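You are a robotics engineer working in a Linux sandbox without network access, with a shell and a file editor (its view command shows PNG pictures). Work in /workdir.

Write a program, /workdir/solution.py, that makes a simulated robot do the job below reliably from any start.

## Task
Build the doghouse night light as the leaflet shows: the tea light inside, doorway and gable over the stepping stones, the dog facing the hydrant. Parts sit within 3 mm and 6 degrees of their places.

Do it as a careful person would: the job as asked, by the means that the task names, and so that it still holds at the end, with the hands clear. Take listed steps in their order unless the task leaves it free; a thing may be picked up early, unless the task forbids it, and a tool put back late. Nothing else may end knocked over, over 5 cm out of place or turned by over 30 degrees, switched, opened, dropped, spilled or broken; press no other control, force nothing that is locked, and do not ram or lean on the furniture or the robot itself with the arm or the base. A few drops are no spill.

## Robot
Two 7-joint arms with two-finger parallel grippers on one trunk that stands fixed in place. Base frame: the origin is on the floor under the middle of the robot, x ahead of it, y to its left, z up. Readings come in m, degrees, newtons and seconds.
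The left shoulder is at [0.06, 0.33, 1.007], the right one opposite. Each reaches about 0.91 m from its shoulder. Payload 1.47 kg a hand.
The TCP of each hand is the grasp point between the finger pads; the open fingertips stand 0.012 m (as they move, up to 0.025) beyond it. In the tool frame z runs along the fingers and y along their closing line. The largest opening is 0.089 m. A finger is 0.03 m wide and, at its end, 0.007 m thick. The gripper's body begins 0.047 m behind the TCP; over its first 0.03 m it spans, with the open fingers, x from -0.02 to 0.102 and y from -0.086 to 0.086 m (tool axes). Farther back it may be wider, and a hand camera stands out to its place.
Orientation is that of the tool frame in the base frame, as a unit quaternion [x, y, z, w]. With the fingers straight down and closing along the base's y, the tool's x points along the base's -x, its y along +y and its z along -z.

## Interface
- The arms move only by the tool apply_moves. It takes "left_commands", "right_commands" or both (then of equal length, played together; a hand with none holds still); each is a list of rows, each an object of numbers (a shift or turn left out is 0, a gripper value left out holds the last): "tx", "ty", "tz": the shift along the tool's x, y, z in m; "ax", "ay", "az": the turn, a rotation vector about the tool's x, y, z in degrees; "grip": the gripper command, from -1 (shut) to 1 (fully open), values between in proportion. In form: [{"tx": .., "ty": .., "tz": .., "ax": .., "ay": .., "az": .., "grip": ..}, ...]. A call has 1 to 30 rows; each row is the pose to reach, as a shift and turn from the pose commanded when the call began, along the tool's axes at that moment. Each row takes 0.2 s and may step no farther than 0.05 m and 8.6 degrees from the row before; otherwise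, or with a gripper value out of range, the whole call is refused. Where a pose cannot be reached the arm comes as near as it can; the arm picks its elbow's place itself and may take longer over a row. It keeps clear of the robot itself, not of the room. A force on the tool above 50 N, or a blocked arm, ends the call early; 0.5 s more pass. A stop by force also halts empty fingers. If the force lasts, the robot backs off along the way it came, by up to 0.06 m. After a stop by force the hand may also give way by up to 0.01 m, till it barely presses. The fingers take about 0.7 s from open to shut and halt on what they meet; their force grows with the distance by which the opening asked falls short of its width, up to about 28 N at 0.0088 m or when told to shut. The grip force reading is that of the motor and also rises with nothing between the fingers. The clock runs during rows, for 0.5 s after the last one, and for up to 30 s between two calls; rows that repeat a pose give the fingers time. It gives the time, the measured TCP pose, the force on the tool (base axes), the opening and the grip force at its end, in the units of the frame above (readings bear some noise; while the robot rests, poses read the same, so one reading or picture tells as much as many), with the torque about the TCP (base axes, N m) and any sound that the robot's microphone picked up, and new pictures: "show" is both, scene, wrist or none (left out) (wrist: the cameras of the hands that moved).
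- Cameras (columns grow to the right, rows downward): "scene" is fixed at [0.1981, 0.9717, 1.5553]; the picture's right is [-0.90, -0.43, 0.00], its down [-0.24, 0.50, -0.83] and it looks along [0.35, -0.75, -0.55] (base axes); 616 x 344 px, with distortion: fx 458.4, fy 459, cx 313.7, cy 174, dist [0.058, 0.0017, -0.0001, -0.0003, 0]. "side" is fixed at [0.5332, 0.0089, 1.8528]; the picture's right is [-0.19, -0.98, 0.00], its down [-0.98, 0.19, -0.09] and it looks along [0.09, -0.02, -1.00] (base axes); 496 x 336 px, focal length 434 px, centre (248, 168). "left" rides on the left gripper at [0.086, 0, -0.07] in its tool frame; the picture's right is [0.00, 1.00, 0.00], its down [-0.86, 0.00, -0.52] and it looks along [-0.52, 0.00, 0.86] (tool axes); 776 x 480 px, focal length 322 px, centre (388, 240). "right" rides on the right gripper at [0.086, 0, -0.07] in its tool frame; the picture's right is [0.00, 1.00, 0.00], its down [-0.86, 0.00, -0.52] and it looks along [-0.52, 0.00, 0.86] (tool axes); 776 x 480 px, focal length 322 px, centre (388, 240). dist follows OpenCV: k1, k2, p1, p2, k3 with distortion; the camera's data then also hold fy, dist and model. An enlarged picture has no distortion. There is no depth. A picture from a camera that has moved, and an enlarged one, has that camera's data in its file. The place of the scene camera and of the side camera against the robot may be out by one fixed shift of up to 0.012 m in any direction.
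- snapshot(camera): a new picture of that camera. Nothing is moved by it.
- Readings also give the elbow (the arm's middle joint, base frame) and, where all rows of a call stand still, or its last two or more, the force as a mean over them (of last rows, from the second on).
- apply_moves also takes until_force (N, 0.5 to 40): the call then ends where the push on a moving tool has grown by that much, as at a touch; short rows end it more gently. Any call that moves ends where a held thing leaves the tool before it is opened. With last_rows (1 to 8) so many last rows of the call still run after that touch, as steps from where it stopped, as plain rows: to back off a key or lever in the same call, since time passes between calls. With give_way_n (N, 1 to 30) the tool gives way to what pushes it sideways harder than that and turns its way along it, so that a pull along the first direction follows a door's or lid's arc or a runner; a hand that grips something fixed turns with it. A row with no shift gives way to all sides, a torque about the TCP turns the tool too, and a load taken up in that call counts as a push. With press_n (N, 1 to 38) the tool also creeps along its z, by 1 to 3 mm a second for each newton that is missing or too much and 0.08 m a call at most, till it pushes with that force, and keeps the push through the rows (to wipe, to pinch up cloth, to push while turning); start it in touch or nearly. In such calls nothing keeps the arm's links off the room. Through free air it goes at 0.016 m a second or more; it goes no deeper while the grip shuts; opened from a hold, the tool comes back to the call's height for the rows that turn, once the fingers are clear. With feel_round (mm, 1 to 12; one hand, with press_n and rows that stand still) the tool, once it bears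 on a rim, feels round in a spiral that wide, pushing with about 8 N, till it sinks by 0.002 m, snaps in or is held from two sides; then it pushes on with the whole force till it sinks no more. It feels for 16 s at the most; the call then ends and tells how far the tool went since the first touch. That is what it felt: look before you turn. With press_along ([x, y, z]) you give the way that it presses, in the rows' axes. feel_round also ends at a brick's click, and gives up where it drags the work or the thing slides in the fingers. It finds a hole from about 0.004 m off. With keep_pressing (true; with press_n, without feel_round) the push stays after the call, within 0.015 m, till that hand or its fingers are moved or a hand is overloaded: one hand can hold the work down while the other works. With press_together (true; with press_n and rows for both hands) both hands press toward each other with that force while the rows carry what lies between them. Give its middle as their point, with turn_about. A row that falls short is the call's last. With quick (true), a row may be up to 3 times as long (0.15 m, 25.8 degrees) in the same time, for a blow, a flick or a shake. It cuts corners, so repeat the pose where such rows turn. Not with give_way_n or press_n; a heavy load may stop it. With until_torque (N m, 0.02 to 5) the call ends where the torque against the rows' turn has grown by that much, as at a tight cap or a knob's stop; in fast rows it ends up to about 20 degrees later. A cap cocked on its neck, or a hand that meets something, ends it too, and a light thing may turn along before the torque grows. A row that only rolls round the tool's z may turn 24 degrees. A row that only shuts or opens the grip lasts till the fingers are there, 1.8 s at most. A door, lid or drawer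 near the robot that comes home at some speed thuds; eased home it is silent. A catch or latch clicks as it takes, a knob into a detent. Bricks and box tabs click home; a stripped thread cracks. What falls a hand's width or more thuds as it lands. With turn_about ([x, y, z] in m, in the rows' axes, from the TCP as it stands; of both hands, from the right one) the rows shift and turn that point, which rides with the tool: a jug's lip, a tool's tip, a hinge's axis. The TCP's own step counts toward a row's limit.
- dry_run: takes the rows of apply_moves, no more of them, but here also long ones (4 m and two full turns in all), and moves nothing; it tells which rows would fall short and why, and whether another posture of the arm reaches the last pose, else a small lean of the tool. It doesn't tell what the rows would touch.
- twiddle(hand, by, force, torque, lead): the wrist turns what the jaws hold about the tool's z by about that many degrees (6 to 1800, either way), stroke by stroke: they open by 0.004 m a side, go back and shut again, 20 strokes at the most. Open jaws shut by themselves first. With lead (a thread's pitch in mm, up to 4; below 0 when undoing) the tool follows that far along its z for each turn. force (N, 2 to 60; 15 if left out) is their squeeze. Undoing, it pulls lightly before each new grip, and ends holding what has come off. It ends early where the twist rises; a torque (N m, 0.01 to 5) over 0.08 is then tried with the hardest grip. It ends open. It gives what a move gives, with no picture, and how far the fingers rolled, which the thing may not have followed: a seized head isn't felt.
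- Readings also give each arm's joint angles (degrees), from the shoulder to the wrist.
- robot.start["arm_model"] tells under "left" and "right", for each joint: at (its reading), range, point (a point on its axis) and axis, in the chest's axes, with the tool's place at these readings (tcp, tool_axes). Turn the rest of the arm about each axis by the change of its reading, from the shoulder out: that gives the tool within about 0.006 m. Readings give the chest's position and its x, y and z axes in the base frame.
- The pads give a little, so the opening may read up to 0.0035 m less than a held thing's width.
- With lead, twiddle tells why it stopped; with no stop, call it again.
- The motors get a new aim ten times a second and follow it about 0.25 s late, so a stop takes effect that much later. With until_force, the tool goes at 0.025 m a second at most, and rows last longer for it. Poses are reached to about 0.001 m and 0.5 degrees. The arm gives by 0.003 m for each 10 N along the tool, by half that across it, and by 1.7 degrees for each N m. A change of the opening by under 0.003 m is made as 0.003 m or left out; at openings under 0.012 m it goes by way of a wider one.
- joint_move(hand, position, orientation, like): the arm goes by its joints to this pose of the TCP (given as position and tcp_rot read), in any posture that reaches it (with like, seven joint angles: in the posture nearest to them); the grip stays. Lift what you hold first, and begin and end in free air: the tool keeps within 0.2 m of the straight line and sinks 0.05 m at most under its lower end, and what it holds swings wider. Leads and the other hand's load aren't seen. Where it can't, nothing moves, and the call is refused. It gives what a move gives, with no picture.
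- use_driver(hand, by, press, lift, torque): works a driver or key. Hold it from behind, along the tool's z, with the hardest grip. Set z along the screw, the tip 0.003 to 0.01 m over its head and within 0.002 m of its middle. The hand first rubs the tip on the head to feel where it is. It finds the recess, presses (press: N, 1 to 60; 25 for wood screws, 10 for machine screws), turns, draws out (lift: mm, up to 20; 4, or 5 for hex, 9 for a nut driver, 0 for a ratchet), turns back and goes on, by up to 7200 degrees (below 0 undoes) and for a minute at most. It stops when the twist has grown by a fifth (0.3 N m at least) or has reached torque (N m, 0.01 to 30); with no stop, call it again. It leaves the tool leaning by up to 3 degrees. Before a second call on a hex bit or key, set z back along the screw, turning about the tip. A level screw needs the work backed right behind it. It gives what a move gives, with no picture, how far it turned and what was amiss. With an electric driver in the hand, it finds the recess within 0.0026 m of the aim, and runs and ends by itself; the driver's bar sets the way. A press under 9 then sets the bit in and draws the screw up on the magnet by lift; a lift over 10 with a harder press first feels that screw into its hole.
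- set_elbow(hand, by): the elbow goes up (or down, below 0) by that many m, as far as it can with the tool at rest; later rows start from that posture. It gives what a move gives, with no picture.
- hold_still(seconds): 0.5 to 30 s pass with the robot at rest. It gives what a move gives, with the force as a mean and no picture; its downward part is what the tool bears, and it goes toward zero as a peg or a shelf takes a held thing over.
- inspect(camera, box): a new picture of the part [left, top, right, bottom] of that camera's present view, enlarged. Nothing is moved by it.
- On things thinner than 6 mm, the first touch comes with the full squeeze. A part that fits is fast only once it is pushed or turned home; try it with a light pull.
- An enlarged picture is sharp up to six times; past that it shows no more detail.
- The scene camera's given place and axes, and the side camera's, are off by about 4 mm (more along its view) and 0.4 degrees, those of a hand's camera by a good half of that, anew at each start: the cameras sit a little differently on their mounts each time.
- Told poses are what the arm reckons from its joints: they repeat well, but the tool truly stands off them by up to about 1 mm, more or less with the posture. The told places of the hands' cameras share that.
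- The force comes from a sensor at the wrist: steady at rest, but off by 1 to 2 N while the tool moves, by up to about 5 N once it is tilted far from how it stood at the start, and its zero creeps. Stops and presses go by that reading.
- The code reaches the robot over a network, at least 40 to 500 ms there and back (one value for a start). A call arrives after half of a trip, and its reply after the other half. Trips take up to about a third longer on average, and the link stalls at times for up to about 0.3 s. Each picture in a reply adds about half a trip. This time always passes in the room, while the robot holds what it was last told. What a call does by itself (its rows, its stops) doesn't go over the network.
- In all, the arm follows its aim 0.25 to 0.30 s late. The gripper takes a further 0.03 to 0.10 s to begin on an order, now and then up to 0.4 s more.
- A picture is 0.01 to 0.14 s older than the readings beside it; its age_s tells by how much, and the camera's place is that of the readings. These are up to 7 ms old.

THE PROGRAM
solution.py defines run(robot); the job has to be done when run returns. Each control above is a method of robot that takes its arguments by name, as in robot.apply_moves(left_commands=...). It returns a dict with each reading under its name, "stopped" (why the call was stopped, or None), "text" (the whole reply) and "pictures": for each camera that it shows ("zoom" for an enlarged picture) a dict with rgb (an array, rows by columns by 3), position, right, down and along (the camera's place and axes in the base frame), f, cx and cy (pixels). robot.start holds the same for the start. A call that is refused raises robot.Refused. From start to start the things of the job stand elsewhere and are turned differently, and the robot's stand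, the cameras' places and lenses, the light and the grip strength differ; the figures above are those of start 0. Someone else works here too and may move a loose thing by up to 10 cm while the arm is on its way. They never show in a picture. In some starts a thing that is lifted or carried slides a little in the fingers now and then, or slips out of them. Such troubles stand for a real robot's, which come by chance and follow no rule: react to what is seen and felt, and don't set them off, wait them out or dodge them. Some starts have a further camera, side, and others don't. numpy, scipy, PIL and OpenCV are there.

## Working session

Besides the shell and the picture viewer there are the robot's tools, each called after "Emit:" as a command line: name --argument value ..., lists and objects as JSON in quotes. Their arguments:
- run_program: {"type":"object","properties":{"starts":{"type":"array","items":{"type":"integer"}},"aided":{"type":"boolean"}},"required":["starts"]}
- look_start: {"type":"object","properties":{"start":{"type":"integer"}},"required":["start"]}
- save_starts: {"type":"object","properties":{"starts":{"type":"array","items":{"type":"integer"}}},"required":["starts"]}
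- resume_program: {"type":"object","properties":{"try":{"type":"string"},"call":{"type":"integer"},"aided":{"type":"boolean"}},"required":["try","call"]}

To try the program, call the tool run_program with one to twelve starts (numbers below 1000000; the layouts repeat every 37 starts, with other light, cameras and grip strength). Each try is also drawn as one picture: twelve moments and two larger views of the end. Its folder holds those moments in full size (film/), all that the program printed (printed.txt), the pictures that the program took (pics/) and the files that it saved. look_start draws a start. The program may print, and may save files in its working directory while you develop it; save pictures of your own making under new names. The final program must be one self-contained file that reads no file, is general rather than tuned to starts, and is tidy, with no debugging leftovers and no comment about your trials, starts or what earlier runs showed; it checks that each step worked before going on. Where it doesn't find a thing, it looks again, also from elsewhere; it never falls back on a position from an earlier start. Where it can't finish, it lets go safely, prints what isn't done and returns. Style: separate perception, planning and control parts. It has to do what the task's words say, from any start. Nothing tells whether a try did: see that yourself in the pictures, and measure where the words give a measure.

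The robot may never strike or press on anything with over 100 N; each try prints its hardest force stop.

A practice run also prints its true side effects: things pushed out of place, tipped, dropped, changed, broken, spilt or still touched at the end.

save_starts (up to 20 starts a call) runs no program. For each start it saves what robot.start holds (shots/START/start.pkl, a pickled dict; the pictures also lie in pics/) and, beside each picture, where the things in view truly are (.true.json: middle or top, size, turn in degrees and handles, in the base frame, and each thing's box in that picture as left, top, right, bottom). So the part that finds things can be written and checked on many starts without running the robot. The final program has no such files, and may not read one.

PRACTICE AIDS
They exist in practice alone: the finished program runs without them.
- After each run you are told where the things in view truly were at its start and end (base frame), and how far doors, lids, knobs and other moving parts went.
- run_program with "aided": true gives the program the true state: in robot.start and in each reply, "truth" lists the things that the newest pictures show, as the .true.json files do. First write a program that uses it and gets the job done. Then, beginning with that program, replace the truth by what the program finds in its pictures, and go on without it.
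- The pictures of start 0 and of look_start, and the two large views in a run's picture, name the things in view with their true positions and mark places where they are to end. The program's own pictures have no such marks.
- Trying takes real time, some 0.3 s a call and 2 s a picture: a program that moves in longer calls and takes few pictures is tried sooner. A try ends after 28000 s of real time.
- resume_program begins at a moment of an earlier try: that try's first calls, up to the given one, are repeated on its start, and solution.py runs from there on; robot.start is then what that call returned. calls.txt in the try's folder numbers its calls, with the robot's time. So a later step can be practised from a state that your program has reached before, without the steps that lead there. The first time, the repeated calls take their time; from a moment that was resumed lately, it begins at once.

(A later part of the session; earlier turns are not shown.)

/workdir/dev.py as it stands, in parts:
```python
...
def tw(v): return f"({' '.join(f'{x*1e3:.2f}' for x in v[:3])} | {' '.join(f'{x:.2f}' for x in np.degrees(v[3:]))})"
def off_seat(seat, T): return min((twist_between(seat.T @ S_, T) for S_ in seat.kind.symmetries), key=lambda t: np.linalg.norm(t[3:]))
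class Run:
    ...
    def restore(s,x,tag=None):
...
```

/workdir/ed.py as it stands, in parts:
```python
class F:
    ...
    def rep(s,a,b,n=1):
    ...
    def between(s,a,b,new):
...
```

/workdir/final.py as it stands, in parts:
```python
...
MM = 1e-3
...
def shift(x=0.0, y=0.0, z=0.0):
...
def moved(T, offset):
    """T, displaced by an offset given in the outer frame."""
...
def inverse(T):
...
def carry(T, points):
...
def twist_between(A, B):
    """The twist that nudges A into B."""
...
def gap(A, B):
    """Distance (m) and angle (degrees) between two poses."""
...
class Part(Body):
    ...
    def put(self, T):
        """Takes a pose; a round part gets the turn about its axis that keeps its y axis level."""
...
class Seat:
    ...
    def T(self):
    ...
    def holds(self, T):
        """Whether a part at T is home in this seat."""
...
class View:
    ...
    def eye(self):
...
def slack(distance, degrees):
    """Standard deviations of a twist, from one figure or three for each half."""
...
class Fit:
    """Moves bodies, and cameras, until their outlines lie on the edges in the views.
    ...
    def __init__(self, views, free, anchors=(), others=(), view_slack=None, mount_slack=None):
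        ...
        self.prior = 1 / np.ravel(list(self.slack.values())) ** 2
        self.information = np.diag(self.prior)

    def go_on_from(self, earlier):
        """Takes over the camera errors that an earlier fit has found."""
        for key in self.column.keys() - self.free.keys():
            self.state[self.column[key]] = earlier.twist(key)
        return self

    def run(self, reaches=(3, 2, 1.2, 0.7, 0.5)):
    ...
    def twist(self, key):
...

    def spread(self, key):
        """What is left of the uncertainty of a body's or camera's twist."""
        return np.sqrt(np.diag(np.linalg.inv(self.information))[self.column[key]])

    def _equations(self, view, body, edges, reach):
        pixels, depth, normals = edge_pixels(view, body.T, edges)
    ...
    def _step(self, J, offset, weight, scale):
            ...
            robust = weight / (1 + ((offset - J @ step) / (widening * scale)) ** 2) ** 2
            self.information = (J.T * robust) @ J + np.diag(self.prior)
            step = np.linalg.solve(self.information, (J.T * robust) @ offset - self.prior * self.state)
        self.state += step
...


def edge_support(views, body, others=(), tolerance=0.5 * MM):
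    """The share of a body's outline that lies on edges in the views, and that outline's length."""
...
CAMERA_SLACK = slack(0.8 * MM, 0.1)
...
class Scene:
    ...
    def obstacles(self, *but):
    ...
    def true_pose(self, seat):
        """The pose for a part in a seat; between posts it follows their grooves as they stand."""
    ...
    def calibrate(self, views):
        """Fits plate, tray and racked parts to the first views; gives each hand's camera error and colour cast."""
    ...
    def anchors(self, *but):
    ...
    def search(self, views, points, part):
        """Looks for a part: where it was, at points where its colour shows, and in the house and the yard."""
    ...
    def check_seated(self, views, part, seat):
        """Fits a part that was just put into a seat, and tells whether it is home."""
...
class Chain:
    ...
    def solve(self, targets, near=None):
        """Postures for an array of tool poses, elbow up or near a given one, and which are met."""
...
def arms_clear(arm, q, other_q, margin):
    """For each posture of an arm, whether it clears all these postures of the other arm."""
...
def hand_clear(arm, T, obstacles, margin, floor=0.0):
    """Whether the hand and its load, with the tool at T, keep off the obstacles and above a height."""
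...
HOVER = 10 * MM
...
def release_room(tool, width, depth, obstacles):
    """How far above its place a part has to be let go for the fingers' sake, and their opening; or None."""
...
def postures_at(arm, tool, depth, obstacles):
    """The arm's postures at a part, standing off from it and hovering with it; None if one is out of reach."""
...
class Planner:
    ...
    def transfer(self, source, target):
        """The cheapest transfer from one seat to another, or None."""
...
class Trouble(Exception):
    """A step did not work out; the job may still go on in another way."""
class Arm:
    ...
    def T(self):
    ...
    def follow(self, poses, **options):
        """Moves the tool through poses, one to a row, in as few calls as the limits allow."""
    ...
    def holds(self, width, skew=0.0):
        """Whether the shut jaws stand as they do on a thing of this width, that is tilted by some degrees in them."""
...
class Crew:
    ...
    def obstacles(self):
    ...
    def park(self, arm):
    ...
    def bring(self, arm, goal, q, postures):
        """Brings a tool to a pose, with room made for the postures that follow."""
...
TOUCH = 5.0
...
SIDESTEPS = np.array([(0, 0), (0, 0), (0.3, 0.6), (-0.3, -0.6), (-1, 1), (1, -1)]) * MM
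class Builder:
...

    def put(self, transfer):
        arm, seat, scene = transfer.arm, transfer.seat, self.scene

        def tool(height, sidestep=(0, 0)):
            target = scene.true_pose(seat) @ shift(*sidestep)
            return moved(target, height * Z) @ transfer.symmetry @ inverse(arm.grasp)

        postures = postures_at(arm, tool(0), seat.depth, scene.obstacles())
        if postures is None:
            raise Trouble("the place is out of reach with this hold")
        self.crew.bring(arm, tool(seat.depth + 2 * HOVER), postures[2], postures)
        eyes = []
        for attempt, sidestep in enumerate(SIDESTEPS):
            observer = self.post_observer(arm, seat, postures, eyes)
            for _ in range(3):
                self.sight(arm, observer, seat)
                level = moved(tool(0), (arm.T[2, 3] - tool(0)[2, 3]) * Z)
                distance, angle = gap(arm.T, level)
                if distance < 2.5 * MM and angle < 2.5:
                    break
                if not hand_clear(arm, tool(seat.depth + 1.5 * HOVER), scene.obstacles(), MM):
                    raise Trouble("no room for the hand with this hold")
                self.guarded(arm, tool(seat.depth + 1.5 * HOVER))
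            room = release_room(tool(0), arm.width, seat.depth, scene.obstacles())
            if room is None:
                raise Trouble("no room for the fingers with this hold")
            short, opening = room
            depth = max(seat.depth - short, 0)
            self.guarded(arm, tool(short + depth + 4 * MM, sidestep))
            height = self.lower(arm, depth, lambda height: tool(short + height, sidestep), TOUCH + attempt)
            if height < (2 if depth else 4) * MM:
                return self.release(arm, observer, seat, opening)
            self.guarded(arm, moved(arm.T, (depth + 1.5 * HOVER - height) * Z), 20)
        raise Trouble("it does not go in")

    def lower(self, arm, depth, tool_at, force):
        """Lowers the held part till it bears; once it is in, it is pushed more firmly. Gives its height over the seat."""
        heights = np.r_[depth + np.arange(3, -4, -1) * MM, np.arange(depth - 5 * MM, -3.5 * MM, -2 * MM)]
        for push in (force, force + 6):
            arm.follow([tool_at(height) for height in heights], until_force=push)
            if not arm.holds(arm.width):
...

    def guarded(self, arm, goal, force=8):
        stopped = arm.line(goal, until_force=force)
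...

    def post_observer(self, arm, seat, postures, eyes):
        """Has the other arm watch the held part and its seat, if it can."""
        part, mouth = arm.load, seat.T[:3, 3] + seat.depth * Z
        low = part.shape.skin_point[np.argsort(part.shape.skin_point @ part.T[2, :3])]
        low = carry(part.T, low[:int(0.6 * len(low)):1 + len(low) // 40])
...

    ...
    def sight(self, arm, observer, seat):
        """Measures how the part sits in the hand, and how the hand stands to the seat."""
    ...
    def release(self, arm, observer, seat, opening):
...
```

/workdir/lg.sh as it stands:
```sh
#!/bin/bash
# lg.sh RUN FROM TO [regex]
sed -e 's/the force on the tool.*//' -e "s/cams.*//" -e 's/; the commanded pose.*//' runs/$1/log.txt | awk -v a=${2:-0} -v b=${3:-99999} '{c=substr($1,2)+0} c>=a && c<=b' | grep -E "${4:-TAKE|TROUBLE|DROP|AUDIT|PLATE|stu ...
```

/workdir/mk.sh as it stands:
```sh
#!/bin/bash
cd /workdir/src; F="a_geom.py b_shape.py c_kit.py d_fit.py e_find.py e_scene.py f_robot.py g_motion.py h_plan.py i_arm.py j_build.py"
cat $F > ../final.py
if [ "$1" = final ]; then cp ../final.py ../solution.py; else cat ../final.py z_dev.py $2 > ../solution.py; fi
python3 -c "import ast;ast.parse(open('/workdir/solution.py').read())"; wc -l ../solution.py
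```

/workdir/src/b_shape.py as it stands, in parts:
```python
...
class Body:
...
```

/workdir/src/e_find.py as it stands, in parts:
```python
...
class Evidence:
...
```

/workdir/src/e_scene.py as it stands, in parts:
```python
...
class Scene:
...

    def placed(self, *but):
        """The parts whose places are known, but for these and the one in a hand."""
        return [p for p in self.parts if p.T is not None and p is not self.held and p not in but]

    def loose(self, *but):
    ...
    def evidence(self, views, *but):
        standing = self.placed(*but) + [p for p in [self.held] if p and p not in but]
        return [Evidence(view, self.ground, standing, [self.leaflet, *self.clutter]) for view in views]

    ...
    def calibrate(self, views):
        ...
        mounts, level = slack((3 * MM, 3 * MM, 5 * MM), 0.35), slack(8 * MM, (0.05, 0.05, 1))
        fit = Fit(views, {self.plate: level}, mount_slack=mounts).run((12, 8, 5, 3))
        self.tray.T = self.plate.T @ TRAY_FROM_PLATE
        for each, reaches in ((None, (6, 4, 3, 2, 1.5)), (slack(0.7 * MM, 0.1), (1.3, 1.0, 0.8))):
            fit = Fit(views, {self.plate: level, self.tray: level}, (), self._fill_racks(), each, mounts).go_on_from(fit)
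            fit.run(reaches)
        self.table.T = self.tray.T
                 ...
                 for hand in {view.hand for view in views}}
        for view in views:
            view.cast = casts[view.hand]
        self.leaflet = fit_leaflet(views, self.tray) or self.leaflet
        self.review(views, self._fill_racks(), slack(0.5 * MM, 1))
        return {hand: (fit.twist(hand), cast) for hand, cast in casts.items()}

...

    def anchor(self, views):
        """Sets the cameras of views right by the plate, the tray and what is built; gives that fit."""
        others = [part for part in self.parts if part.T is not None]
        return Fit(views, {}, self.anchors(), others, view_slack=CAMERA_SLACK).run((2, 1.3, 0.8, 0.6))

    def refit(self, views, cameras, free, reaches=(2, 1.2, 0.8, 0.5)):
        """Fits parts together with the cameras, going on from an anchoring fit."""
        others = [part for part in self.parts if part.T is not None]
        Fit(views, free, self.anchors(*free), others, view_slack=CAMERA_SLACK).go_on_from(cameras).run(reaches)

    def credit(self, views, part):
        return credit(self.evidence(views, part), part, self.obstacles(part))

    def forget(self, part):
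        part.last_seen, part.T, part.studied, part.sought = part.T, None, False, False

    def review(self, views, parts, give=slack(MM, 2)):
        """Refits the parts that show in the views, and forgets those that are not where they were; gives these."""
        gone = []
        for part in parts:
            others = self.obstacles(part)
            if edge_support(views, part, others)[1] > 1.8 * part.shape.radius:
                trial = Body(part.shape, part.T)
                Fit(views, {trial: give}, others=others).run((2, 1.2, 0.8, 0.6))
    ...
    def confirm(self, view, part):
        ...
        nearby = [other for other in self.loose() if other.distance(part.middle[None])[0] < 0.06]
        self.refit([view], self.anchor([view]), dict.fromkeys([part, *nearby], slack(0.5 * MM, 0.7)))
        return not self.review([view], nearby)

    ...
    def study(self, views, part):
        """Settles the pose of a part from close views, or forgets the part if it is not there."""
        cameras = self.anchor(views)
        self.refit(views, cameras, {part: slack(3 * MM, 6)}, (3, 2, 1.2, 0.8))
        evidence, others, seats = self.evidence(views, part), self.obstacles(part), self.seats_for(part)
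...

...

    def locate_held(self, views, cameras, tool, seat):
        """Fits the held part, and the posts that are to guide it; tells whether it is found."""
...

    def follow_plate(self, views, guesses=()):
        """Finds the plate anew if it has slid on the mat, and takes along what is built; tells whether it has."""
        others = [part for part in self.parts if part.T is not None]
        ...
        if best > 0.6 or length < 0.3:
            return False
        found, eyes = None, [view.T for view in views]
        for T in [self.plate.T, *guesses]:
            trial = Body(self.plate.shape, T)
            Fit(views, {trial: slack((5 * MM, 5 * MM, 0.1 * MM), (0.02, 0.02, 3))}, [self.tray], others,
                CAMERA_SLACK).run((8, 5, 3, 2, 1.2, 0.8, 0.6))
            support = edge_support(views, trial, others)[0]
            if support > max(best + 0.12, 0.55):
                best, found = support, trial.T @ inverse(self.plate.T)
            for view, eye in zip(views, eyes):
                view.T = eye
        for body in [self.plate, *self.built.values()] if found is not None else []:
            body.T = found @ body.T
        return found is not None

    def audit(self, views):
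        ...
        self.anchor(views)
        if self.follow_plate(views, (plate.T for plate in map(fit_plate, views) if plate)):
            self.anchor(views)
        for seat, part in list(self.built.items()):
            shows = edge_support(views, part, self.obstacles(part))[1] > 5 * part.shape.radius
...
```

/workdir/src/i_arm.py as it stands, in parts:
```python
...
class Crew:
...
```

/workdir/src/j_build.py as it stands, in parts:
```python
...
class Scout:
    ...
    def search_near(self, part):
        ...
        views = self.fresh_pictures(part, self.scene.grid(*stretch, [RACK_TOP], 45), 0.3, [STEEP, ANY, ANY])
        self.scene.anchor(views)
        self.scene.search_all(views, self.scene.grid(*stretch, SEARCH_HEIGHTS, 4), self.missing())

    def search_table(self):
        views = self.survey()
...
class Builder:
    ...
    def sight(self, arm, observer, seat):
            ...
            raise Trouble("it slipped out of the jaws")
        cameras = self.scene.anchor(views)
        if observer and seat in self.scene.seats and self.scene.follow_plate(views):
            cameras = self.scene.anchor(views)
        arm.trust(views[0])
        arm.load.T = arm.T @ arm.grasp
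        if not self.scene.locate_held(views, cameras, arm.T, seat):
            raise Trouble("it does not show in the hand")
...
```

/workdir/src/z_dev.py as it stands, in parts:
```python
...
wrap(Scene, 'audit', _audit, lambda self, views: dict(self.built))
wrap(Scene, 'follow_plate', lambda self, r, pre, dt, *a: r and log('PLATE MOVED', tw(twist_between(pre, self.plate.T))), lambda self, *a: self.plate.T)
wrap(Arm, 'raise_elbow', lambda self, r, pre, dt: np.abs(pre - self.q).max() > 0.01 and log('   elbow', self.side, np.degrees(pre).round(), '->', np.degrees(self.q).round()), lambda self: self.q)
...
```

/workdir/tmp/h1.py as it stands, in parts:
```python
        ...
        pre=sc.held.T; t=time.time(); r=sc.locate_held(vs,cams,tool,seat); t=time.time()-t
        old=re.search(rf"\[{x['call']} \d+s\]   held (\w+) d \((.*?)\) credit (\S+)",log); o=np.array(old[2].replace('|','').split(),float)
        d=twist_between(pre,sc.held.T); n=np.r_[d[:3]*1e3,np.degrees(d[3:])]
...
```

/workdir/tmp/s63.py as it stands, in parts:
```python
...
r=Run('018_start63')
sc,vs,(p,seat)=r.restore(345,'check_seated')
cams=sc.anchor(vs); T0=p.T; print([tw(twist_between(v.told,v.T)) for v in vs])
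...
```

View /workdir/tmp/o2.png

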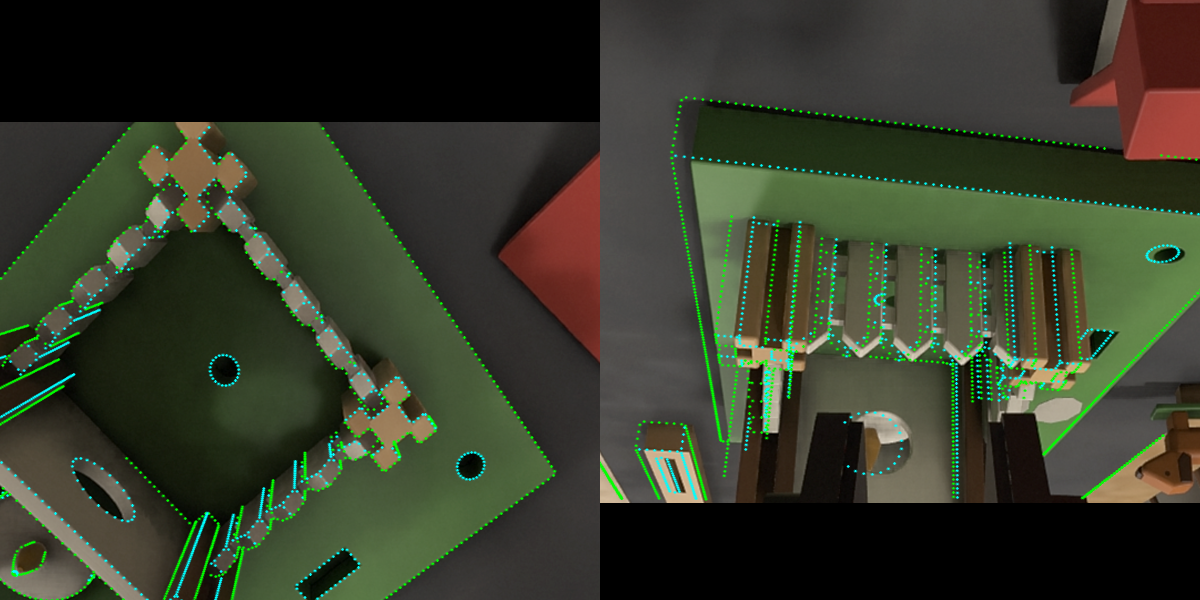

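```bash
cd /workdir && grep -h calibrate runs/018_start*/log.txt | cut -c1-260; grep -h 'held True' runs/018_start63/log.txt | cut -c1-190
```

```text
[28 72s] calibrate {'left': ('(-2.57 0.25 -1.01 | -0.12 0.10 0.01)', array([-0.03,  0.03,  0.02], dtype=float32)), 'right': ('(-0.81 0.45 0.29 | -0.24 0.10 0.18)', array([-0.03,  0.02, -0.02], dtype=float32))} plate [598.27  57.63 771.27] tray (2.46 -2.45 0.42
[29 74s] calibrate {'right': ('(1.25 1.41 -7.19 | 0.15 -0.09 -0.06)', array([ 0.01, -0.01, -0.11], dtype=float32)), 'left': ('(-1.58 1.15 -3.55 | -0.05 0.05 0.21)', array([ 0.01,  0.02, -0.12], dtype=float32))} plate [596.5   57.9  770.51] tray (2.53 -2.44 0.3
[29 73s] calibrate {'left': ('(-2.55 1.43 4.87 | 0.06 0.07 -0.28)', array([0.04, 0.01, 0.03], dtype=float32)), 'right': ('(-0.60 -0.91 -0.45 | 0.13 -0.11 -0.01)', array([ 0.04, -0.01, -0.1 ], dtype=float32))} plate [647.15   6.82 771.16] tray (2.51 -2.52 0.15 
[30 85s] calibrate {'right': ('(1.02 0.28 1.02 | 0.17 0.01 0.11)', array([-0.02,  0.02,  0.01], dtype=float32)), 'left': ('(2.79 0.38 -4.01 | -0.07 -0.00 0.16)', array([ 0.05,  0.02, -0.09], dtype=float32))} plate [596.69  57.72 771.19] tray (2.62 -2.55 0.05 |
[28 74s] calibrate {'left': ('(0.07 1.79 5.88 | -0.14 -0.01 0.25)', array([-0.,  0., -0.], dtype=float32)), 'right': ('(-1.24 -2.63 -0.62 | -0.04 -0.03 -0.02)', array([-0.02, -0.01, -0.09], dtype=float32))} plate [597.01   7.87 771.37] tray (2.59 -2.72 -0.19 |
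[28 83s] calibrate {'left': ('(1.42 0.49 -0.72 | -0.02 -0.07 -0.05)', array([ 0.  ,  0.04, -0.03], dtype=float32)), 'right': ('(2.06 -0.76 0.50 | 0.08 0.00 0.30)', array([-0.04,  0.06, -0.14], dtype=float32))} plate [597.53  58.59 770.3 ] tray (2.53 -2.55 0.28
[28 77s] calibrate {'left': ('(-0.77 1.49 -1.10 | -0.02 0.12 0.12)', array([-0.06,  0.08,  0.08], dtype=float32)), 'right': ('(0.77 1.46 4.37 | 0.18 0.15 -0.06)', array([-0.03,  0.01, -0.17], dtype=float32))} plate [598.17  58.23 770.75] tray (2.49 -2.42 0.34 
[28 71s] calibrate {'right': ('(-2.88 -2.37 2.13 | -0.13 -0.02 0.25)', array([-0.04,  0.  ,  0.03], dtype=float32)), 'left': ('(0.46 -1.00 -1.55 | 0.09 0.45 0.02)', array([ 0.02, -0.02,  0.11], dtype=float32))} plate [596.96 157.78 771.7 ] tray (2.60 -2.63 0.0
[70 218s]   held True d (2.23 1.38 -4.46 | 0.11 -1.14 -0.00) credit 0.85 cams ['(-0.79 -1.58 -0.80 | 0.07 -0.13 -0.02)', '(-0.37 -0.34 -0.97 | 0.01 -0.01 -0.01)'] 0.7s
[76 231s]   held True d (-0.29 0.14 0.08 | 0.40 -1.41 -0.00) credit 0.88 cams ['(-1.04 -1.52 -0.61 | 0.05 -0.11 0.02)', '(-0.27 0.54 -0.53 | 0.01 -0.07 0.04)'] 0.6s
[94 269s]   held True d (0.29 -1.06 0.72 | 0.27 -0.19 0.10) credit 0.91 cams ['(-0.82 -1.62 -0.83 | 0.06 -0.10 -0.07)', '(0.03 -0.29 -1.42 | 0.01 -0.03 -0.03)'] 0.8s
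[97 272s]   held True d (-0.06 -0.07 0.08 | -0.07 0.19 0.05) credit 0.91 cams ['(-0.75 -1.66 -0.84 | 0.06 -0.11 -0.06)', '(0.07 -0.21 -1.43 | 0.03 -0.02 -0.02)'] 0.6s
[114 311s]   held True d (0.77 -1.09 1.39 | 0.31 0.33 -0.43) credit 0.91 cams ['(-0.71 -1.64 -1.11 | 0.01 -0.13 -0.06)', '(0.54 0.80 -0.24 | 0.02 -0.02 0.00)'] 0.6s
[161 454s]   held True d (0.25 -0.43 0.58 | -0.60 0.40 0.03) credit 0.74 cams ['(0.36 0.21 -0.39 | -0.02 0.05 -0.05)', '(-0.12 -0.34 -1.41 | -0.02 0.06 -0.02)'] 0.7s
[179 497s]   held True d (-0.28 0.33 1.26 | -0.21 0.37 0.08) credit 0.91 cams ['(0.29 -0.31 -0.42 | 0.03 -0.08 -0.01)', '(0.87 -0.11 -1.44 | -0.04 -0.07 -0.04)'] 0.8s
[198 543s]   held True d (-0.05 0.36 0.11 | -0.18 -0.23 0.10) credit 0.58 cams ['(0.04 -0.87 -0.37 | -0.00 -0.05 -0.03)', '(-0.58 -0.50 0.61 | -0.07 -0.05 -0.04)'] 1.5s
[216 589s]   held True d (-1.22 1.14 -2.93 | 0.01 0.55 0.12) credit 0.88 cams ['(0.19 -0.08 0.08 | 0.03 -0.01 0.01)', '(-2.07 -0.89 -0.58 | -0.04 -0.24 -0.14)'] 0.8s
[234 634s]   held True d (-1.65 0.64 0.53 | -0.13 0.29 0.11) credit 0.73 cams ['(0.18 -0.16 -0.23 | 0.03 -0.03 0.00)', '(-0.13 -1.52 -1.39 | 0.15 -0.09 -0.11)'] 0.8s
[251 673s]   held True d (0.08 0.82 -0.21 | 0.12 0.15 0.02) credit 0.63 cams ['(0.12 -0.35 -0.63 | 0.00 -0.03 0.00)', '(-0.03 -1.33 -1.51 | 0.08 -0.01 -0.07)'] 1.5s
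[269 719s]   held True d (-1.52 -0.11 3.61 | 0.04 -0.27 0.02) credit 0.72 cams ['(0.41 -0.23 -0.27 | 0.01 -0.02 -0.03)', '(-0.70 -0.03 -0.97 | -0.01 -0.00 0.05)'] 0.6s
[285 750s]   held True d (1.59 0.02 -0.22 | 0.48 -0.19 -0.01) credit 0.88 cams ['(0.12 -0.15 -0.26 | 0.01 -0.05 0.00)', '(-0.42 0.13 -1.28 | 0.01 -0.04 0.01)'] 0.7s
[303 790s]   held True d (-0.06 -0.48 -0.18 | -0.15 0.06 0.17) credit 0.60 cams ['(-0.04 -0.54 -0.46 | 0.02 -0.04 -0.00)', '(0.43 0.25 -0.92 | 0.04 -0.04 -0.01)'] 1.6s
[321 840s]   held True d (-0.15 0.67 0.21 | -0.21 0.24 -0.23) credit 0.60 cams ['(0.10 -0.37 -0.47 | 0.05 -0.03 0.00)', '(-0.28 -0.26 0.05 | 0.02 -0.06 -0.04)'] 0.9s
[339 887s]   held True d (-1.10 1.21 -2.51 | 0.14 0.46 0.03) credit 0.68 cams ['(0.21 -0.28 -0.33 | -0.01 -0.02 0.01)', '(-2.04 -1.34 -1.41 | -0.00 -0.20 -0.11)'] 1.1s
[380 1031s]   held True d (-0.52 0.45 -0.42 | -0.05 -0.46 0.23) credit 0.75 cams ['(-0.13 -0.29 -0.06 | -0.03 -0.01 -0.00)', '(0.73 -0.14 -1.55 | 0.02 0.24 0.07)'] 2.1s
[398 1070s]   held True d (0.97 0.32 1.18 | -0.10 -0.42 -0.09) credit 0.76 cams ['(-0.04 -0.71 -0.61 | 0.02 -0.06 -0.02)', '(-0.54 -1.60 0.01 | -0.07 -0.07 -0.07)'] 2.2s
[401 1074s]   held True d (-0.36 0.32 -0.14 | -0.13 -0.18 -0.19) credit 0.71 cams ['(0.34 -0.97 -1.08 | -0.04 -0.10 -0.10)', '(-0.60 -1.74 0.06 | -0.08 -0.06 -0.07)'] 1.7s
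[420 1120s]   held True d (-1.06 0.66 0.90 | -0.47 -0.83 -0.00) credit 0.68 cams ['(-2.01 -1.03 -0.75 | -0.04 -0.19 -0.04)', '(0.51 -0.37 -0.66 | -0.04 -0.02 -0.01)'] 1.2s
[439 1169s]   held True d (1.56 -1.20 -1.34 | 1.81 -1.38 0.53) credit 0.63 cams ['(-2.04 -0.97 -0.60 | -0.01 -0.17 -0.04)', '(-0.30 1.37 -1.26 | 0.36 -0.02 0.02)'] 1.0s
[442 1172s]   held True d (0.38 -0.57 0.36 | -0.38 -0.31 -0.03) credit 0.63 cams ['(-2.20 -0.86 -0.41 | -0.01 -0.16 -0.01)', '(-0.43 0.15 -1.88 | 0.10 0.00 -0.09)'] 0.9s
[459 1204s]   held True d (-0.82 0.30 -4.56 | -2.03 -1.90 -0.47) credit 0.80 cams ['(-2.12 -0.63 -0.54 | 0.09 -0.11 -0.05)', '(-0.43 0.02 -1.52 | 0.03 -0.00 0.06)'] 1.2s
[462 1208s]   held True d (-0.18 0.20 -0.21 | -0.06 -0.05 0.52) credit 0.82 cams ['(-1.99 -0.69 -0.68 | 0.06 -0.13 -0.05)', '(-0.16 -0.01 -1.77 | 0.04 -0.03 0.05)'] 0.8s
```

```bash
cd /workdir && cat > tmp/anc.py <<'E'
import sys
exec(open('dev.py').read())
def sup(sc,v):
    others=[p for p in sc.parts if p.T is not None]
    s=[edge_support([v],b,[o for o in others+[sc.plate] if o is not b]) for b in sc.anchors()]
    return sum(a*b for a,b in s)/max(sum(b for a,b in s),1e-9), sum(b for a,b in s)
def A(sc,v,others): Fit([v],{},sc.anchors(),others,view_slack=CAMERA_SLACK).run((2,1.3,.8,.6))
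def B(sc,v,others):
    c=Fit([v],{},[sc.plate,sc.tray],others,view_slack=CAMERA_SLACK).run((3.5,2))
    Fit([v],{},sc.anchors(),others,view_slack=CAMERA_SLACK).go_on_from(c).run((1.3,.8,.6))
n=0; low=[0,0]
for name in sys.argv[1:]:
    r=Run(name)
    for x in r.snaps:
        if x['tag'] not in('check_seated','study','audit','locate_held'): continue
        sc,vs,args=r.restore(x); others=[p for p in sc.parts if p.T is not None]
        for i,v in enumerate(vs):
            res=[]
            for f in (A,B):
                v.T=v.told; f(sc,v,others); res.append((v.T,*sup(sc,v)))
            P=v.told[:3,3]+0.2*v.told[:3,2]
            d=np.linalg.norm((carry(inverse(res[0][0]),P)-carry(inverse(res[1][0]),P))[:2]); n+=1
            if d>0.5*MM or min(res[0][1],res[1][1])<0.5: print(name,x['tag'],x['call'],i,f'd {d*1e3:.1f} A {res[0][1]:.2f} B {res[1][1]:.2f} len {res[0][2]:.2f}',tw(twist_between(v.told,res[0][0])),tw(twist_between(v.told,res[1][0])),flush=True)
print(n)
E
(OMP_NUM_THREADS=1 python3 tmp/anc.py 018_start63 018_start64 018_start69 018_start70 017_start20 017_start18 > tmp/a1.txt 2>&1 &) ; OMP_NUM_THREADS=1 timeout 560 python3 tmp/anc.py 018_start71 018_start72 018_start73 018_start54 017_start24 017_start29 > tmp/a2.txt 2>&1; sleep 15; cat tmp/a1.txt tmp/a2.txt
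```

```text
018_start63 study 33 1 d 1.1 A 0.78 B 0.81 len 0.96 (0.65 -2.07 3.61 | 0.16 -0.23 -0.17) (-0.56 -0.99 0.56 | 0.23 -0.10 -0.26)
018_start63 study 41 1 d 2.5 A 0.34 B 0.70 len 0.86 (-0.74 1.42 1.52 | 0.22 0.10 0.54) (-0.01 -1.59 1.01 | 0.05 0.05 -0.03)
018_start63 study 49 1 d 0.1 A 0.51 B 0.50 len 0.80 (0.04 1.69 0.47 | 0.02 -0.02 0.10) (0.07 1.69 0.51 | 0.05 -0.04 0.12)
018_start63 check_seated 345 1 d 5.5 A 0.46 B 0.90 len 0.76 (1.88 -0.05 1.57 | 0.04 0.13 0.07) (-2.46 -0.87 -0.93 | 0.10 -0.16 0.00)
018_start63 study 350 1 d 3.6 A 0.35 B 0.85 len 1.73 (2.18 -0.71 3.56 | 0.01 -0.47 -0.37) (-2.24 -1.14 -0.85 | -0.04 -0.23 -0.06)
018_start63 locate_held 380 1 d 4.7 A 0.32 B 0.86 len 0.87 (1.08 -0.57 -0.99 | 0.01 0.12 0.04) (-2.29 -0.35 -0.81 | -0.04 -0.26 -0.20)
018_start63 check_seated 386 1 d 2.1 A 0.44 B 0.91 len 0.50 (-0.94 -0.61 -0.87 | -0.04 -0.05 -0.11) (-2.45 -0.33 -0.75 | -0.04 -0.22 -0.20)
018_start64 study 33 0 d 1.6 A 0.92 B 0.90 len 0.64 (-0.35 -0.42 -0.45 | 0.03 -0.04 0.04) (-1.27 0.47 0.65 | -0.04 -0.10 0.03)
018_start64 study 41 1 d 2.0 A 1.00 B 0.92 len 0.61 (0.62 0.12 -0.26 | 0.04 0.01 0.05) (-1.54 -0.72 6.35 | -0.09 0.06 0.09)
018_start64 check_seated 368 0 d 2.5 A 0.71 B 0.77 len 1.15 (4.57 0.11 0.22 | 0.09 -0.68 -0.20) (-0.09 0.04 -0.22 | 0.08 -0.05 -0.10)
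663
018_start72 study 48 0 d 3.0 A 1.00 B 0.91 len 0.34 (-0.14 0.02 0.20 | -0.01 0.00 -0.02) (2.58 -0.77 5.22 | -0.10 0.09 -0.05)
018_start73 study 40 1 d 1.4 A 0.73 B 0.72 len 0.80 (0.15 0.29 1.21 | 0.12 -0.12 0.08) (1.20 0.09 0.35 | 0.15 -0.04 0.13)
018_start54 study 48 1 d 1.9 A 0.75 B 0.77 len 0.81 (-0.39 -0.91 0.64 | 0.06 -0.05 -0.04) (0.85 -2.12 0.25 | 0.09 0.01 -0.07)
639
```

```bash
cd /workdir && rm -rf src_bak5 && cp -r src src_bak5 && python3 - <<'E'
from ed import F
with F('d_fit') as f:
    f.rep('''        self.information = np.diag(self.prior)

    def go_on_from(self, earlier):
        """Takes over the camera errors that an earlier fit has found."""
        for key in self.column.keys() - self.free.keys():
            self.state[self.column[key]] = earlier.twist(key)
        return self
''','''        for view in views:
            key = view.hand if view.hand in self.column else view
            if key in self.column:
                self.state[self.column[key]] = twist_between(view.told, view.T)
''')
    f.rep('''    def spread(self, key):
        """What is left of the uncertainty of a body's or camera's twist."""
        return np.sqrt(np.diag(np.linalg.inv(self.information))[self.column[key]])

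''','')
    f.rep('''            self.information = (J.T * robust) @ J + np.diag(self.prior)
            step = np.linalg.solve(self.information, (J.T''','''            information = (J.T * robust) @ J + np.diag(self.prior)
            step = np.linalg.solve(information, (J.T''')
with F('e_scene') as f:
    f.rep('''        fit = Fit(views, {self.plate: level}, mount_slack=mounts).run((12, 8, 5, 3))''','''        Fit(views, {self.plate: level}, mount_slack=mounts).run((12, 8, 5, 3))''')
    f.rep('''self._fill_racks(), each, mounts).go_on_from(fit)
            fit.run(reaches)''','''self._fill_racks(), each, mounts).run(reaches)''')
    f.between('    def anchor(self, views):','    def credit(self','''    def anchor(self, views):
        """Sets the cameras of views right by the plate, the tray and what is built.

        Rows of like edges can lead that fit astray, so a poor one is repeated with a start from plate and tray alone.
        """
        anchors, others = self.anchors(), self.known()
        for view in views:
            fits = []
            for coarse in ((), (3.5, 2)):
                view.T = view.told
                Fit([view], {}, [self.plate, self.tray], others, CAMERA_SLACK).run(coarse)
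                Fit([view], {}, anchors, others, CAMERA_SLACK).run((2, 1.3, 0.8, 0.6))
                shares, lengths = np.transpose([edge_support([view], body, [self.plate, *others]) for body in anchors])
                fits.append((shares @ lengths / max(lengths.sum(), 1e-9), view.T))
                if fits[0][0] > 0.65:
                    break
            view.T = max(fits, key=lambda fit: fit[0])[1]

    def refit(self, views, free, reaches=(2, 1.2, 0.8, 0.5)):
        """Fits parts together with the cameras of anchored views."""
        Fit(views, free, self.anchors(*free), self.known(), CAMERA_SLACK).run(reaches)

''')
    f.rep('''    def placed(self, *but):
        """The parts whose places are known, but for these and the one in a hand."""
        return [p for p in self.parts if p.T is not None and p is not self.held and p not in but]
''','''    def known(self, *but):
        """The parts whose places are known, but for these."""
        return [part for part in self.parts if part.T is not None and part not in but]

    def placed(self, *but):
        return self.known(self.held, *but)
''')
    f.rep('''        standing = self.placed(*but) + [p for p in [self.held] if p and p not in but]
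        return [Evidence(view, self.ground, standing, [self.leaflet, *self.clutter]) for view in views]''','''        return [Evidence(view, self.ground, self.known(*but), [self.leaflet, *self.clutter]) for view in views]''')
    f.rep('''        self.refit([view], self.anchor([view]), dict''','''        self.anchor([view])
        self.refit([view], dict''')
    f.rep('''        cameras = self.anchor(views)
        self.refit(views, cameras, {part: slack(3 * MM, 6)}''','''        self.anchor(views)
        self.refit(views, {part: slack(3 * MM, 6)}''')
    f.rep('''        cameras = self.anchor(views)
        self.refit(views, cameras, {part: slack(1.5 * MM, 3)}''','''        self.anchor(views)
        self.refit(views, {part: slack(1.5 * MM, 3)}''')
    f.rep('''        others = [part for part in self.parts if part.T is not None]
        best, length''','''        others = self.known()
        best, length''')
    f.rep('''            trial = Body(self.plate.shape, T)
''','''            trial = Body(self.plate.shape, T)
            for view in views:
                view.T = view.told
''')
    f.rep('''            for view, eye in zip(views, eyes):
                view.T = eye
        for body in [self.plate, *self.built.values()] if found is not None else []:
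            body.T = found @ body.T
        return found is not None
''','''        for body in [self.plate, *self.built.values()]:
            body.T = slide @ body.T
        self.anchor(views)
''')
    f.rep('''        """Finds the plate anew if it has slid on the mat, and takes along what is built; tells whether it has."""''','''        """Finds the plate anew in anchored views if it has slid on the mat, and takes along what is built."""''')
    f.rep('''            return False
        found, eyes = None, [view.T for view in views]
''','''            return
        slide = np.eye(4)
''')
    f.rep('best, found = support, trial.T','best, slide = support, trial.T')
    f.rep('''        if self.follow_plate(views, (plate.T for plate in map(fit_plate, views) if plate)):
            self.anchor(views)
''','''        self.follow_plate(views, (plate.T for plate in map(fit_plate, views) if plate))
''')
s=open('src/e_scene.py').read().replace('views, cameras, ','views, '); open('src/e_scene.py','w').write(s)
with F('j_build') as f:
    f.rep('''        cameras = self.scene.anchor(views)
        if observer and seat in self.scene.seats and self.scene.follow_plate(views):
            cameras = self.scene.anchor(views)
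''','''        self.scene.anchor(views)
        if observer and seat in self.scene.seats:
            self.scene.follow_plate(views)
''')
    f.rep('locate_held(views, cameras, arm.T, seat)','locate_held(views, arm.T, seat)')
s=open('src/z_dev.py').read().replace('views, cameras, tool, seat','views, tool, seat').replace("lambda self, r, pre, dt, *a: r and log('PLATE MOVED'","lambda self, r, pre, dt, *a: gap(pre, self.plate.T)[0] > 1e-6 and log('PLATE MOVED'"); open('src/z_dev.py','w').write(s)
E
grep -n "cameras\|go_on_from\|\.spread(" src/[a-j]_*.py; cat tmp/hv.py; cat ed.py
```

```text
src/d_fit.py:115:    """Moves bodies, and cameras, until their outlines lie on the edges in the views.
src/d_fit.py:118:    cameras. others: bodies that only hide things. view_slack: how far each camera may be from
src/e_scene.py:129:        """Sets the cameras of views right by the plate, the tray and what is built.
src/e_scene.py:147:        """Fits parts together with the cameras of anchored views."""
src/g_motion.py:140:    def framing(self, cameras):
src/g_motion.py:142:        local = (self.points - cameras[:, None, :3, 3]) @ cameras[:, :3, :3]
src/g_motion.py:158:        cameras = (upright[:, None] @ aims).reshape(-1, 4, 4)
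src/g_motion.py:159:        worth = np.repeat(merit, len(aims)) * self.framing(cameras) / top
src/g_motion.py:161:        tools, options = cameras[keep] @ inverse(CAMERA_IN_TOOL), []
src/j_build.py:23:    """Moves the cameras about until the places of all parts are known."""
src/j_build.py:187:        self.crew.spread(arm, opening)
exec(open('/workdir/dev.py').read())
from PIL import Image
import sys
ims=[]
for a in sys.argv[1:]:
    name,call=a.split(':')[:2]; r=Run(name); x=next(s for s in r.snaps if s['call']==int(call) and s['tag'] in('locate_held','check_seated')); sc,views,args=r.restore(x)
    if x['tag']=='locate_held':
        p=sc.held; cams=sc.anchor(views); sc.locate_held(views,cams,args[1],args[2]); seat=args[2]
    else:
        p,seat=args; sc.check_seated(views,p,seat)
    print(a,tw(off_seat(seat,p.T)),sc.credit(views,p))
    for v in views: ims.append(crop(v,p,[p,*sc.anchors(p)],sc.obstacles(p),size=480,k=1.5)[:,:,::-1])
while len(ims)%4: ims.append(ims[0]*0)
Image.fromarray(np.vstack([np.hstack(ims[i:i+4]) for i in range(0,len(ims),4)])).save('tmp/o.png')
class F:
    def __init__(s,n): s.p=f'/workdir/src/{n}.py'; s.s=open(s.p).read()
    def __enter__(s): return s
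    def __exit__(s,t,*a):
        if t is None: open(s.p,'w').write(s.s)
    def rep(s,a,b,n=1):
        assert s.s.count(a)>=1,('missing',a); assert n is None or s.s.count(a)==n,('count',s.s.count(a),a); s.s=s.s.replace(a,b)
    def between(s,a,b,new):
        i=s.s.index(a); j=s.s.index(b,i) if b else len(s.s); s.s=s.s[:i]+new+s.s[j:]
```

```bash
cd /workdir && python3 - <<'E'
from ed import F
with F('j_build') as f:
    f.between('    def put(self, transfer):','    def guarded(','''    def put(self, transfer):
        arm, seat = transfer.arm, transfer.seat
        postures, eyes = self.postures_over(transfer), []
        self.crew.bring(arm, self.tool_over(transfer, seat.depth + 2 * HOVER), postures[2], postures)
        for attempt, sidestep in enumerate(SIDESTEPS):
            observer = self.line_up(transfer, eyes)
            room = release_room(self.tool_over(transfer), arm.width, seat.depth, self.scene.obstacles())
            if room is None:
                raise Trouble("no room for the fingers with this hold")
            short, opening = room
            tool, depth = self.tool_over(transfer, short, sidestep), max(seat.depth - short, 0)
            self.guarded(arm, moved(tool, (depth + 4 * MM) * Z))
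            height = self.lower(arm, tool, depth, TOUCH + attempt)
            if height < (2 if depth else 4) * MM:
                self.release(arm, observer, seat, opening)
                return
            self.guarded(arm, moved(arm.T, (depth + 1.5 * HOVER - height) * Z), 20)
        raise Trouble("it does not go in")

    def tool_over(self, transfer, height=0.0, sidestep=(0, 0)):
        """The pose of the tool that holds its load at a height over the seat."""
        target = moved(self.scene.true_pose(transfer.seat) @ shift(*sidestep), height * Z)
        return target @ transfer.symmetry @ inverse(transfer.arm.grasp)

    def postures_over(self, transfer):
        postures = postures_at(transfer.arm, self.tool_over(transfer), transfer.seat.depth, self.scene.obstacles())
        if postures is None:
            raise Trouble("the place is out of reach with this hold")
        return postures

    def line_up(self, transfer, eyes):
        """Measures and corrects how the held part hovers over its seat; gives the arm that watches, if one can."""
        arm, seat = transfer.arm, transfer.seat
        observer = self.post_observer(transfer, eyes)
        for _ in range(3):
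            self.sight(arm, observer, seat)
            tool = self.tool_over(transfer, seat.depth + 1.5 * HOVER)
            distance, angle = gap(arm.T, moved(tool, (arm.T[2, 3] - tool[2, 3]) * Z))
            if distance < 2.5 * MM and angle < 2.5:
                break
            if not hand_clear(arm, tool, self.scene.obstacles(), MM):
                raise Trouble("no room for the hand with this hold")
            crowded = not arms_clear(arm, self.postures_over(transfer), arm.partner.q[None], 0.02).all()
            if crowded:
                self.crew.park(arm.partner)
            self.guarded(arm, tool)
            if crowded:
                observer = self.post_observer(transfer, eyes)
        return observer

    def lower(self, arm, tool, depth, force):
        """Lowers the load toward a pose of the tool till it bears, more firmly once it is in. Gives the height left."""
        heights = np.r_[depth + np.arange(3, -4, -1) * MM, np.arange(depth - 5 * MM, -3.5 * MM, -2 * MM)]
        for push in (force, force + 6):
            arm.follow([moved(tool, height * Z) for height in heights], until_force=push)
            if not arm.holds(arm.width):
                raise Trouble("it slipped out of the jaws")
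            height = arm.T[2, 3] - tool[2, 3]
            if not 2 * MM < height < depth - 2.5 * MM:
                break
            heights = np.arange(height, -4 * MM, -1.5 * MM)
        return height

''')
    f.rep('''    def post_observer(self, arm, seat, postures, eyes):
        """Has the other arm watch the held part and its seat, if it can."""
        part, mouth = arm.load, seat.T[:3, 3] + seat.depth * Z
''','''    def post_observer(self, transfer, eyes):
        """Has the other arm watch the held part and its seat, if it can, from another side than the earlier eyes."""
        arm, part, postures = transfer.arm, transfer.part, self.postures_over(transfer)
        mouth = transfer.seat.T[:3, 3] + transfer.seat.depth * Z
''')
s=open('tmp/hv.py').read().replace('cams=sc.anchor(views); sc.locate_held(views,cams,args[1],args[2]); seat=args[2]','sc.anchor(views); sc.locate_held(views,args[-2],args[-1]); seat=args[-1]'); open('tmp/hv.py','w').write(s)
E
./mk.sh; awk 'length>120{print FILENAME": "FNR": "length}' src/[a-j]_*.py; python3 -m pyflakes final.py 2>&1 | head; cat > tmp/reg.py <<'E'
import sys
exec(open('dev.py').read())
import re
for name in sys.argv[1:]:
    r=Run(name); log=open(r.dir+'/log.txt').read().split('\n'); worst=0
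    for x in r.snaps:
        if x['tag']=='check_seated':
            sc,vs,(p,seat)=r.restore(x); ok=sc.check_seated(vs,p,seat)
            l=next(l for l in log if l.startswith(f"[{x['call']} ") and 'seated' in l); old=np.array([float(v) for v in re.search(r'seen \((.*?)\)',l)[1].replace('|','').split()])
            t=off_seat(seat,p.T); d=np.linalg.norm(t[:3]*1e3-old[:3]); worst=max(worst,d)
            if d>.3 or not ok: print(name,x['call'],p.kind.name,ok,tw(t),old,round(sc.credit(vs,p),2),flush=True)
        if x['tag']=='locate_held':
            sc,vs,args=r.restore(x); p=sc.held; T0=p.T; sc.anchor(vs); sc.follow_plate(vs); ok=sc.locate_held(vs,args[-2],args[-1])
            l=next(l for l in log if l.startswith(f"[{x['call']} ") and 'held' in l and 'cams' in l); old=np.array([float(v) for v in re.search(r' d \((.*?)\)',l)[1].replace('|','').split()])
            t=twist_between(T0,p.T); d=np.linalg.norm(t[:3]*1e3-old[:3]); worst=max(worst,d)
            if d>.3 or not ok: print(name,x['call'],'held',p.kind.name,ok,tw(t),old,round(sc.credit(vs,p),2),l.split('credit')[1][:5],flush=True)
        if x['tag']=='calibrate':
            sc,vs,args=r.restore(x); e=sc.calibrate(vs); print(name,{h:tw(v[0]) for h,v in e.items()},sc.plate.T[:3,3]*1e3); print('   ',re.sub(r', array.*?float32\)','',next(l for l in log if 'calibrate' in l))[:170])
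    print(name,'worst',worst)
E
(OMP_NUM_THREADS=1 python3 tmp/reg.py 018_start63 018_start64 017_start20 > tmp/a1.txt 2>&1 &) ; OMP_NUM_THREADS=1 timeout 560 python3 tmp/reg.py 018_start71 018_start73 018_start54 > tmp/a2.txt 2>&1; sleep 25; cat tmp/a1.txt tmp/a2.txt
```

```text
2832 ../solution.py
src/c_kit.py: 103: 122
src/i_arm.py: 24: 121
src/i_arm.py: 240: 121
python3.13: No module named pyflakes
018_start63 {'right': '(1.25 1.41 -7.19 | 0.15 -0.09 -0.06)', 'left': '(-1.58 1.15 -3.55 | -0.05 0.05 0.21)'} [596.4961  57.8964 770.5093]
    [29 74s] calibrate {'right': ('(1.25 1.41 -7.19 | 0.15 -0.09 -0.06)'), 'left': ('(-1.58 1.15 -3.55 | -0.05 0.05 0.21)')} plate [596.5   57.9  770.51] tray (2.53 -2.44 0.3
018_start63 345 picket fence True (0.09 -0.00 -0.28 | 0.57 0.29 0.43) [-2.14 -1.25 -3.03 -1.7   0.73  0.55] 0.75
018_start63 worst 3.752237575827768
018_start64 {'right': '(-0.60 -0.91 -0.45 | 0.13 -0.11 -0.01)', 'left': '(-2.55 1.43 4.87 | 0.06 0.07 -0.28)'} [647.1481   6.8239 771.1593]
    [29 73s] calibrate {'left': ('(-2.55 1.43 4.87 | 0.06 0.07 -0.28)'), 'right': ('(-0.60 -0.91 -0.45 | 0.13 -0.11 -0.01)')} plate [647.15   6.82 771.16] tray (2.51 -2.52 0.
018_start64 worst 0.027540617193282695
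017_start20 {'right': '(0.34 -0.14 2.90 | -0.01 -0.05 0.23)', 'left': '(0.51 3.79 -1.82 | 0.06 -0.17 -0.21)'} [598.241   57.8358 771.7479]
    [28 80s] calibrate {'left': ('(0.51 3.79 -1.82 | 0.06 -0.17 -0.21)'), 'right': ('(0.34 -0.14 2.90 | -0.01 -0.05 0.23)')} plate [598.24  57.84 771.75] tray (2.47 -2.53 -0.
017_start20 worst 0.08225211106041637
018_start71 {'left': '(1.42 0.49 -0.72 | -0.02 -0.07 -0.05)', 'right': '(2.06 -0.76 0.50 | 0.08 0.00 0.30)'} [597.5258  58.5911 770.3049]
    [28 83s] calibrate {'left': ('(1.42 0.49 -0.72 | -0.02 -0.07 -0.05)'), 'right': ('(2.06 -0.76 0.50 | 0.08 0.00 0.30)')} plate [597.53  58.59 770.3 ] tray (2.53 -2.55 0.28
018_start71 worst 0.054074125111742984
018_start73 {'left': '(0.46 -1.00 -1.55 | 0.09 0.45 0.02)', 'right': '(-2.88 -2.37 2.13 | -0.13 -0.02 0.25)'} [596.963  157.7774 771.7023]
    [28 71s] calibrate {'right': ('(-2.88 -2.37 2.13 | -0.13 -0.02 0.25)'), 'left': ('(0.46 -1.00 -1.55 | 0.09 0.45 0.02)')} plate [596.96 157.78 771.7 ] tray (2.60 -2.63 0.0
018_start73 318 held picket fence True (-10.53 -2.13 -16.81 | 0.23 25.84 -3.16) [-12.28  -2.06 -19.84   0.35  30.61  -3.14] 0.64  0.76
018_start73 323 held picket fence True (-8.12 2.45 16.95 | -1.78 -2.18 3.94) [-1.98 -0.1  15.32 -1.48 -9.12 -0.91] 0.28  0.32
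018_start73 326 held picket fence True (3.25 1.08 7.20 | -0.48 -21.34 2.50) [  3.21   2.29   7.63   1.21 -21.63   3.42] 0.76  0.77
018_start73 worst 6.8486903833347075
018_start54 {'left': '(-2.57 0.25 -1.01 | -0.12 0.10 0.01)', 'right': '(-0.81 0.45 0.29 | -0.24 0.10 0.18)'} [598.2675  57.6341 771.2697]
    [28 72s] calibrate {'left': ('(-2.57 0.25 -1.01 | -0.12 0.10 0.01)'), 'right': ('(-0.81 0.45 0.29 | -0.24 0.10 0.18)')} plate [598.27  57.63 771.27] tray (2.46 -2.45 0.42
018_start54 244 fence post True (-0.07 -0.10 0.17 | -0.04 0.09 -0.46) [-0.26 -0.05 -0.23 -0.03  0.09 -0.47] 0.89
018_start54 worst 0.4487297153055497
```

```bash
cd /workdir && python3 tmp/hv.py 018_start73:318 018_start73:323 ; W=220 ./lg.sh 018_start73 296 320 '.' | cut -c1-200; grep -c "aim None" runs/01[5678]_start*/log.txt | grep -v ':0'
```

```text
018_start73:318 (-10.44 -0.90 39.98 | 0.51 25.94 -3.50) 0.6438424855714443
018_start73:323 (-8.24 2.92 50.13 | -2.01 -2.08 3.96) 0.28385302404167545
[298 786s]    cmd left 1 {} open 4.8 gf 26.2 F [-0.7  0.1  0.5] None
[300 793s]    sweep left off 2.1mm 0.2deg dq 19 [ 42.  21. -18. 102.   8.  58. -68.]
[301 799s]    sweep right off 0.9mm 0.4deg dq 34 [ 48.  30.  32. 116. -83.  87.  99.]
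[303 799s]   held True d (-0.34 -0.15 0.73 | -0.28 0.52 0.10) credit 0.59 
[306 813s]    cmd left 10 {'until_force': 5.0} False F [-0.8  0.2  0.9] stopped in row 10 (left hand): 
[307 814s]    cmd left 1 {} open 18.9 gf 0.1 F [-0.7  0.2  0.1] None
[310 817s]   seated True arm said (-0.18 -1.00 0.55 | 0.24 0.18 0.05) seen (-0.16 -1.38 -0.06 | -1.32 0.34 -0.05) credit 0.62
[310 817s] TAKE picket fence left at [5, 340, -1] w5 lean 0/0 cost 3.7 skew 0 -> seat [-3, -110, 0]
[311 823s]    sweep left off 1.6mm 0.3deg dq 26 [   6.   30.  -26.  102.   16.   52. -118.]
[312 823s]   review [('picket fence', '(-0.12 0.13 -0.22 | 0.24 0.33 0.01) 0.94')] cam (0.23 0.16 0.63 | -0.05 -0.09 -0.07)
[312 823s]   confirm picket fence (-0.38 0.17 -0.41 | 0.37 0.06 0.05)
[315 829s]    cmd left 1 {} open 4.8 gf 26.2 F [-0.5  0.1  0.4] None
[317 837s]    sweep left off 0.6mm 0.3deg dq 32 [ 53.  36. -32.  89.  21.  61.  15.]
[317 837s]    aim None 1.2s
[317 837s]    aim None 1.2s
[318 837s]   held True d (-12.28 -2.06 -19.84 | 0.35 30.61 -3.14) credit 0.76 
[319 844s]    cmd left 17 {'until_force': 8} False F [-0.8  0.1  0.1] stopped in row 11 (left hand): the arm was blocked (arm near the other arm)
[319 844s] TROUBLE stopped in row 11 (left hand): the arm was blocked (arm near the other arm)
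[319 844s] RECOVER
[319 844s] SET DOWN picket fence
runs/015_start10/log.txt:21
runs/015_start11/log.txt:1
runs/015_start12/log.txt:2
runs/015_start14/log.txt:1
runs/016_start17/log.txt:1
runs/016_start22/log.txt:1
runs/016_start8/log.txt:2
runs/018_start72/log.txt:2
runs/018_start73/log.txt:2
```

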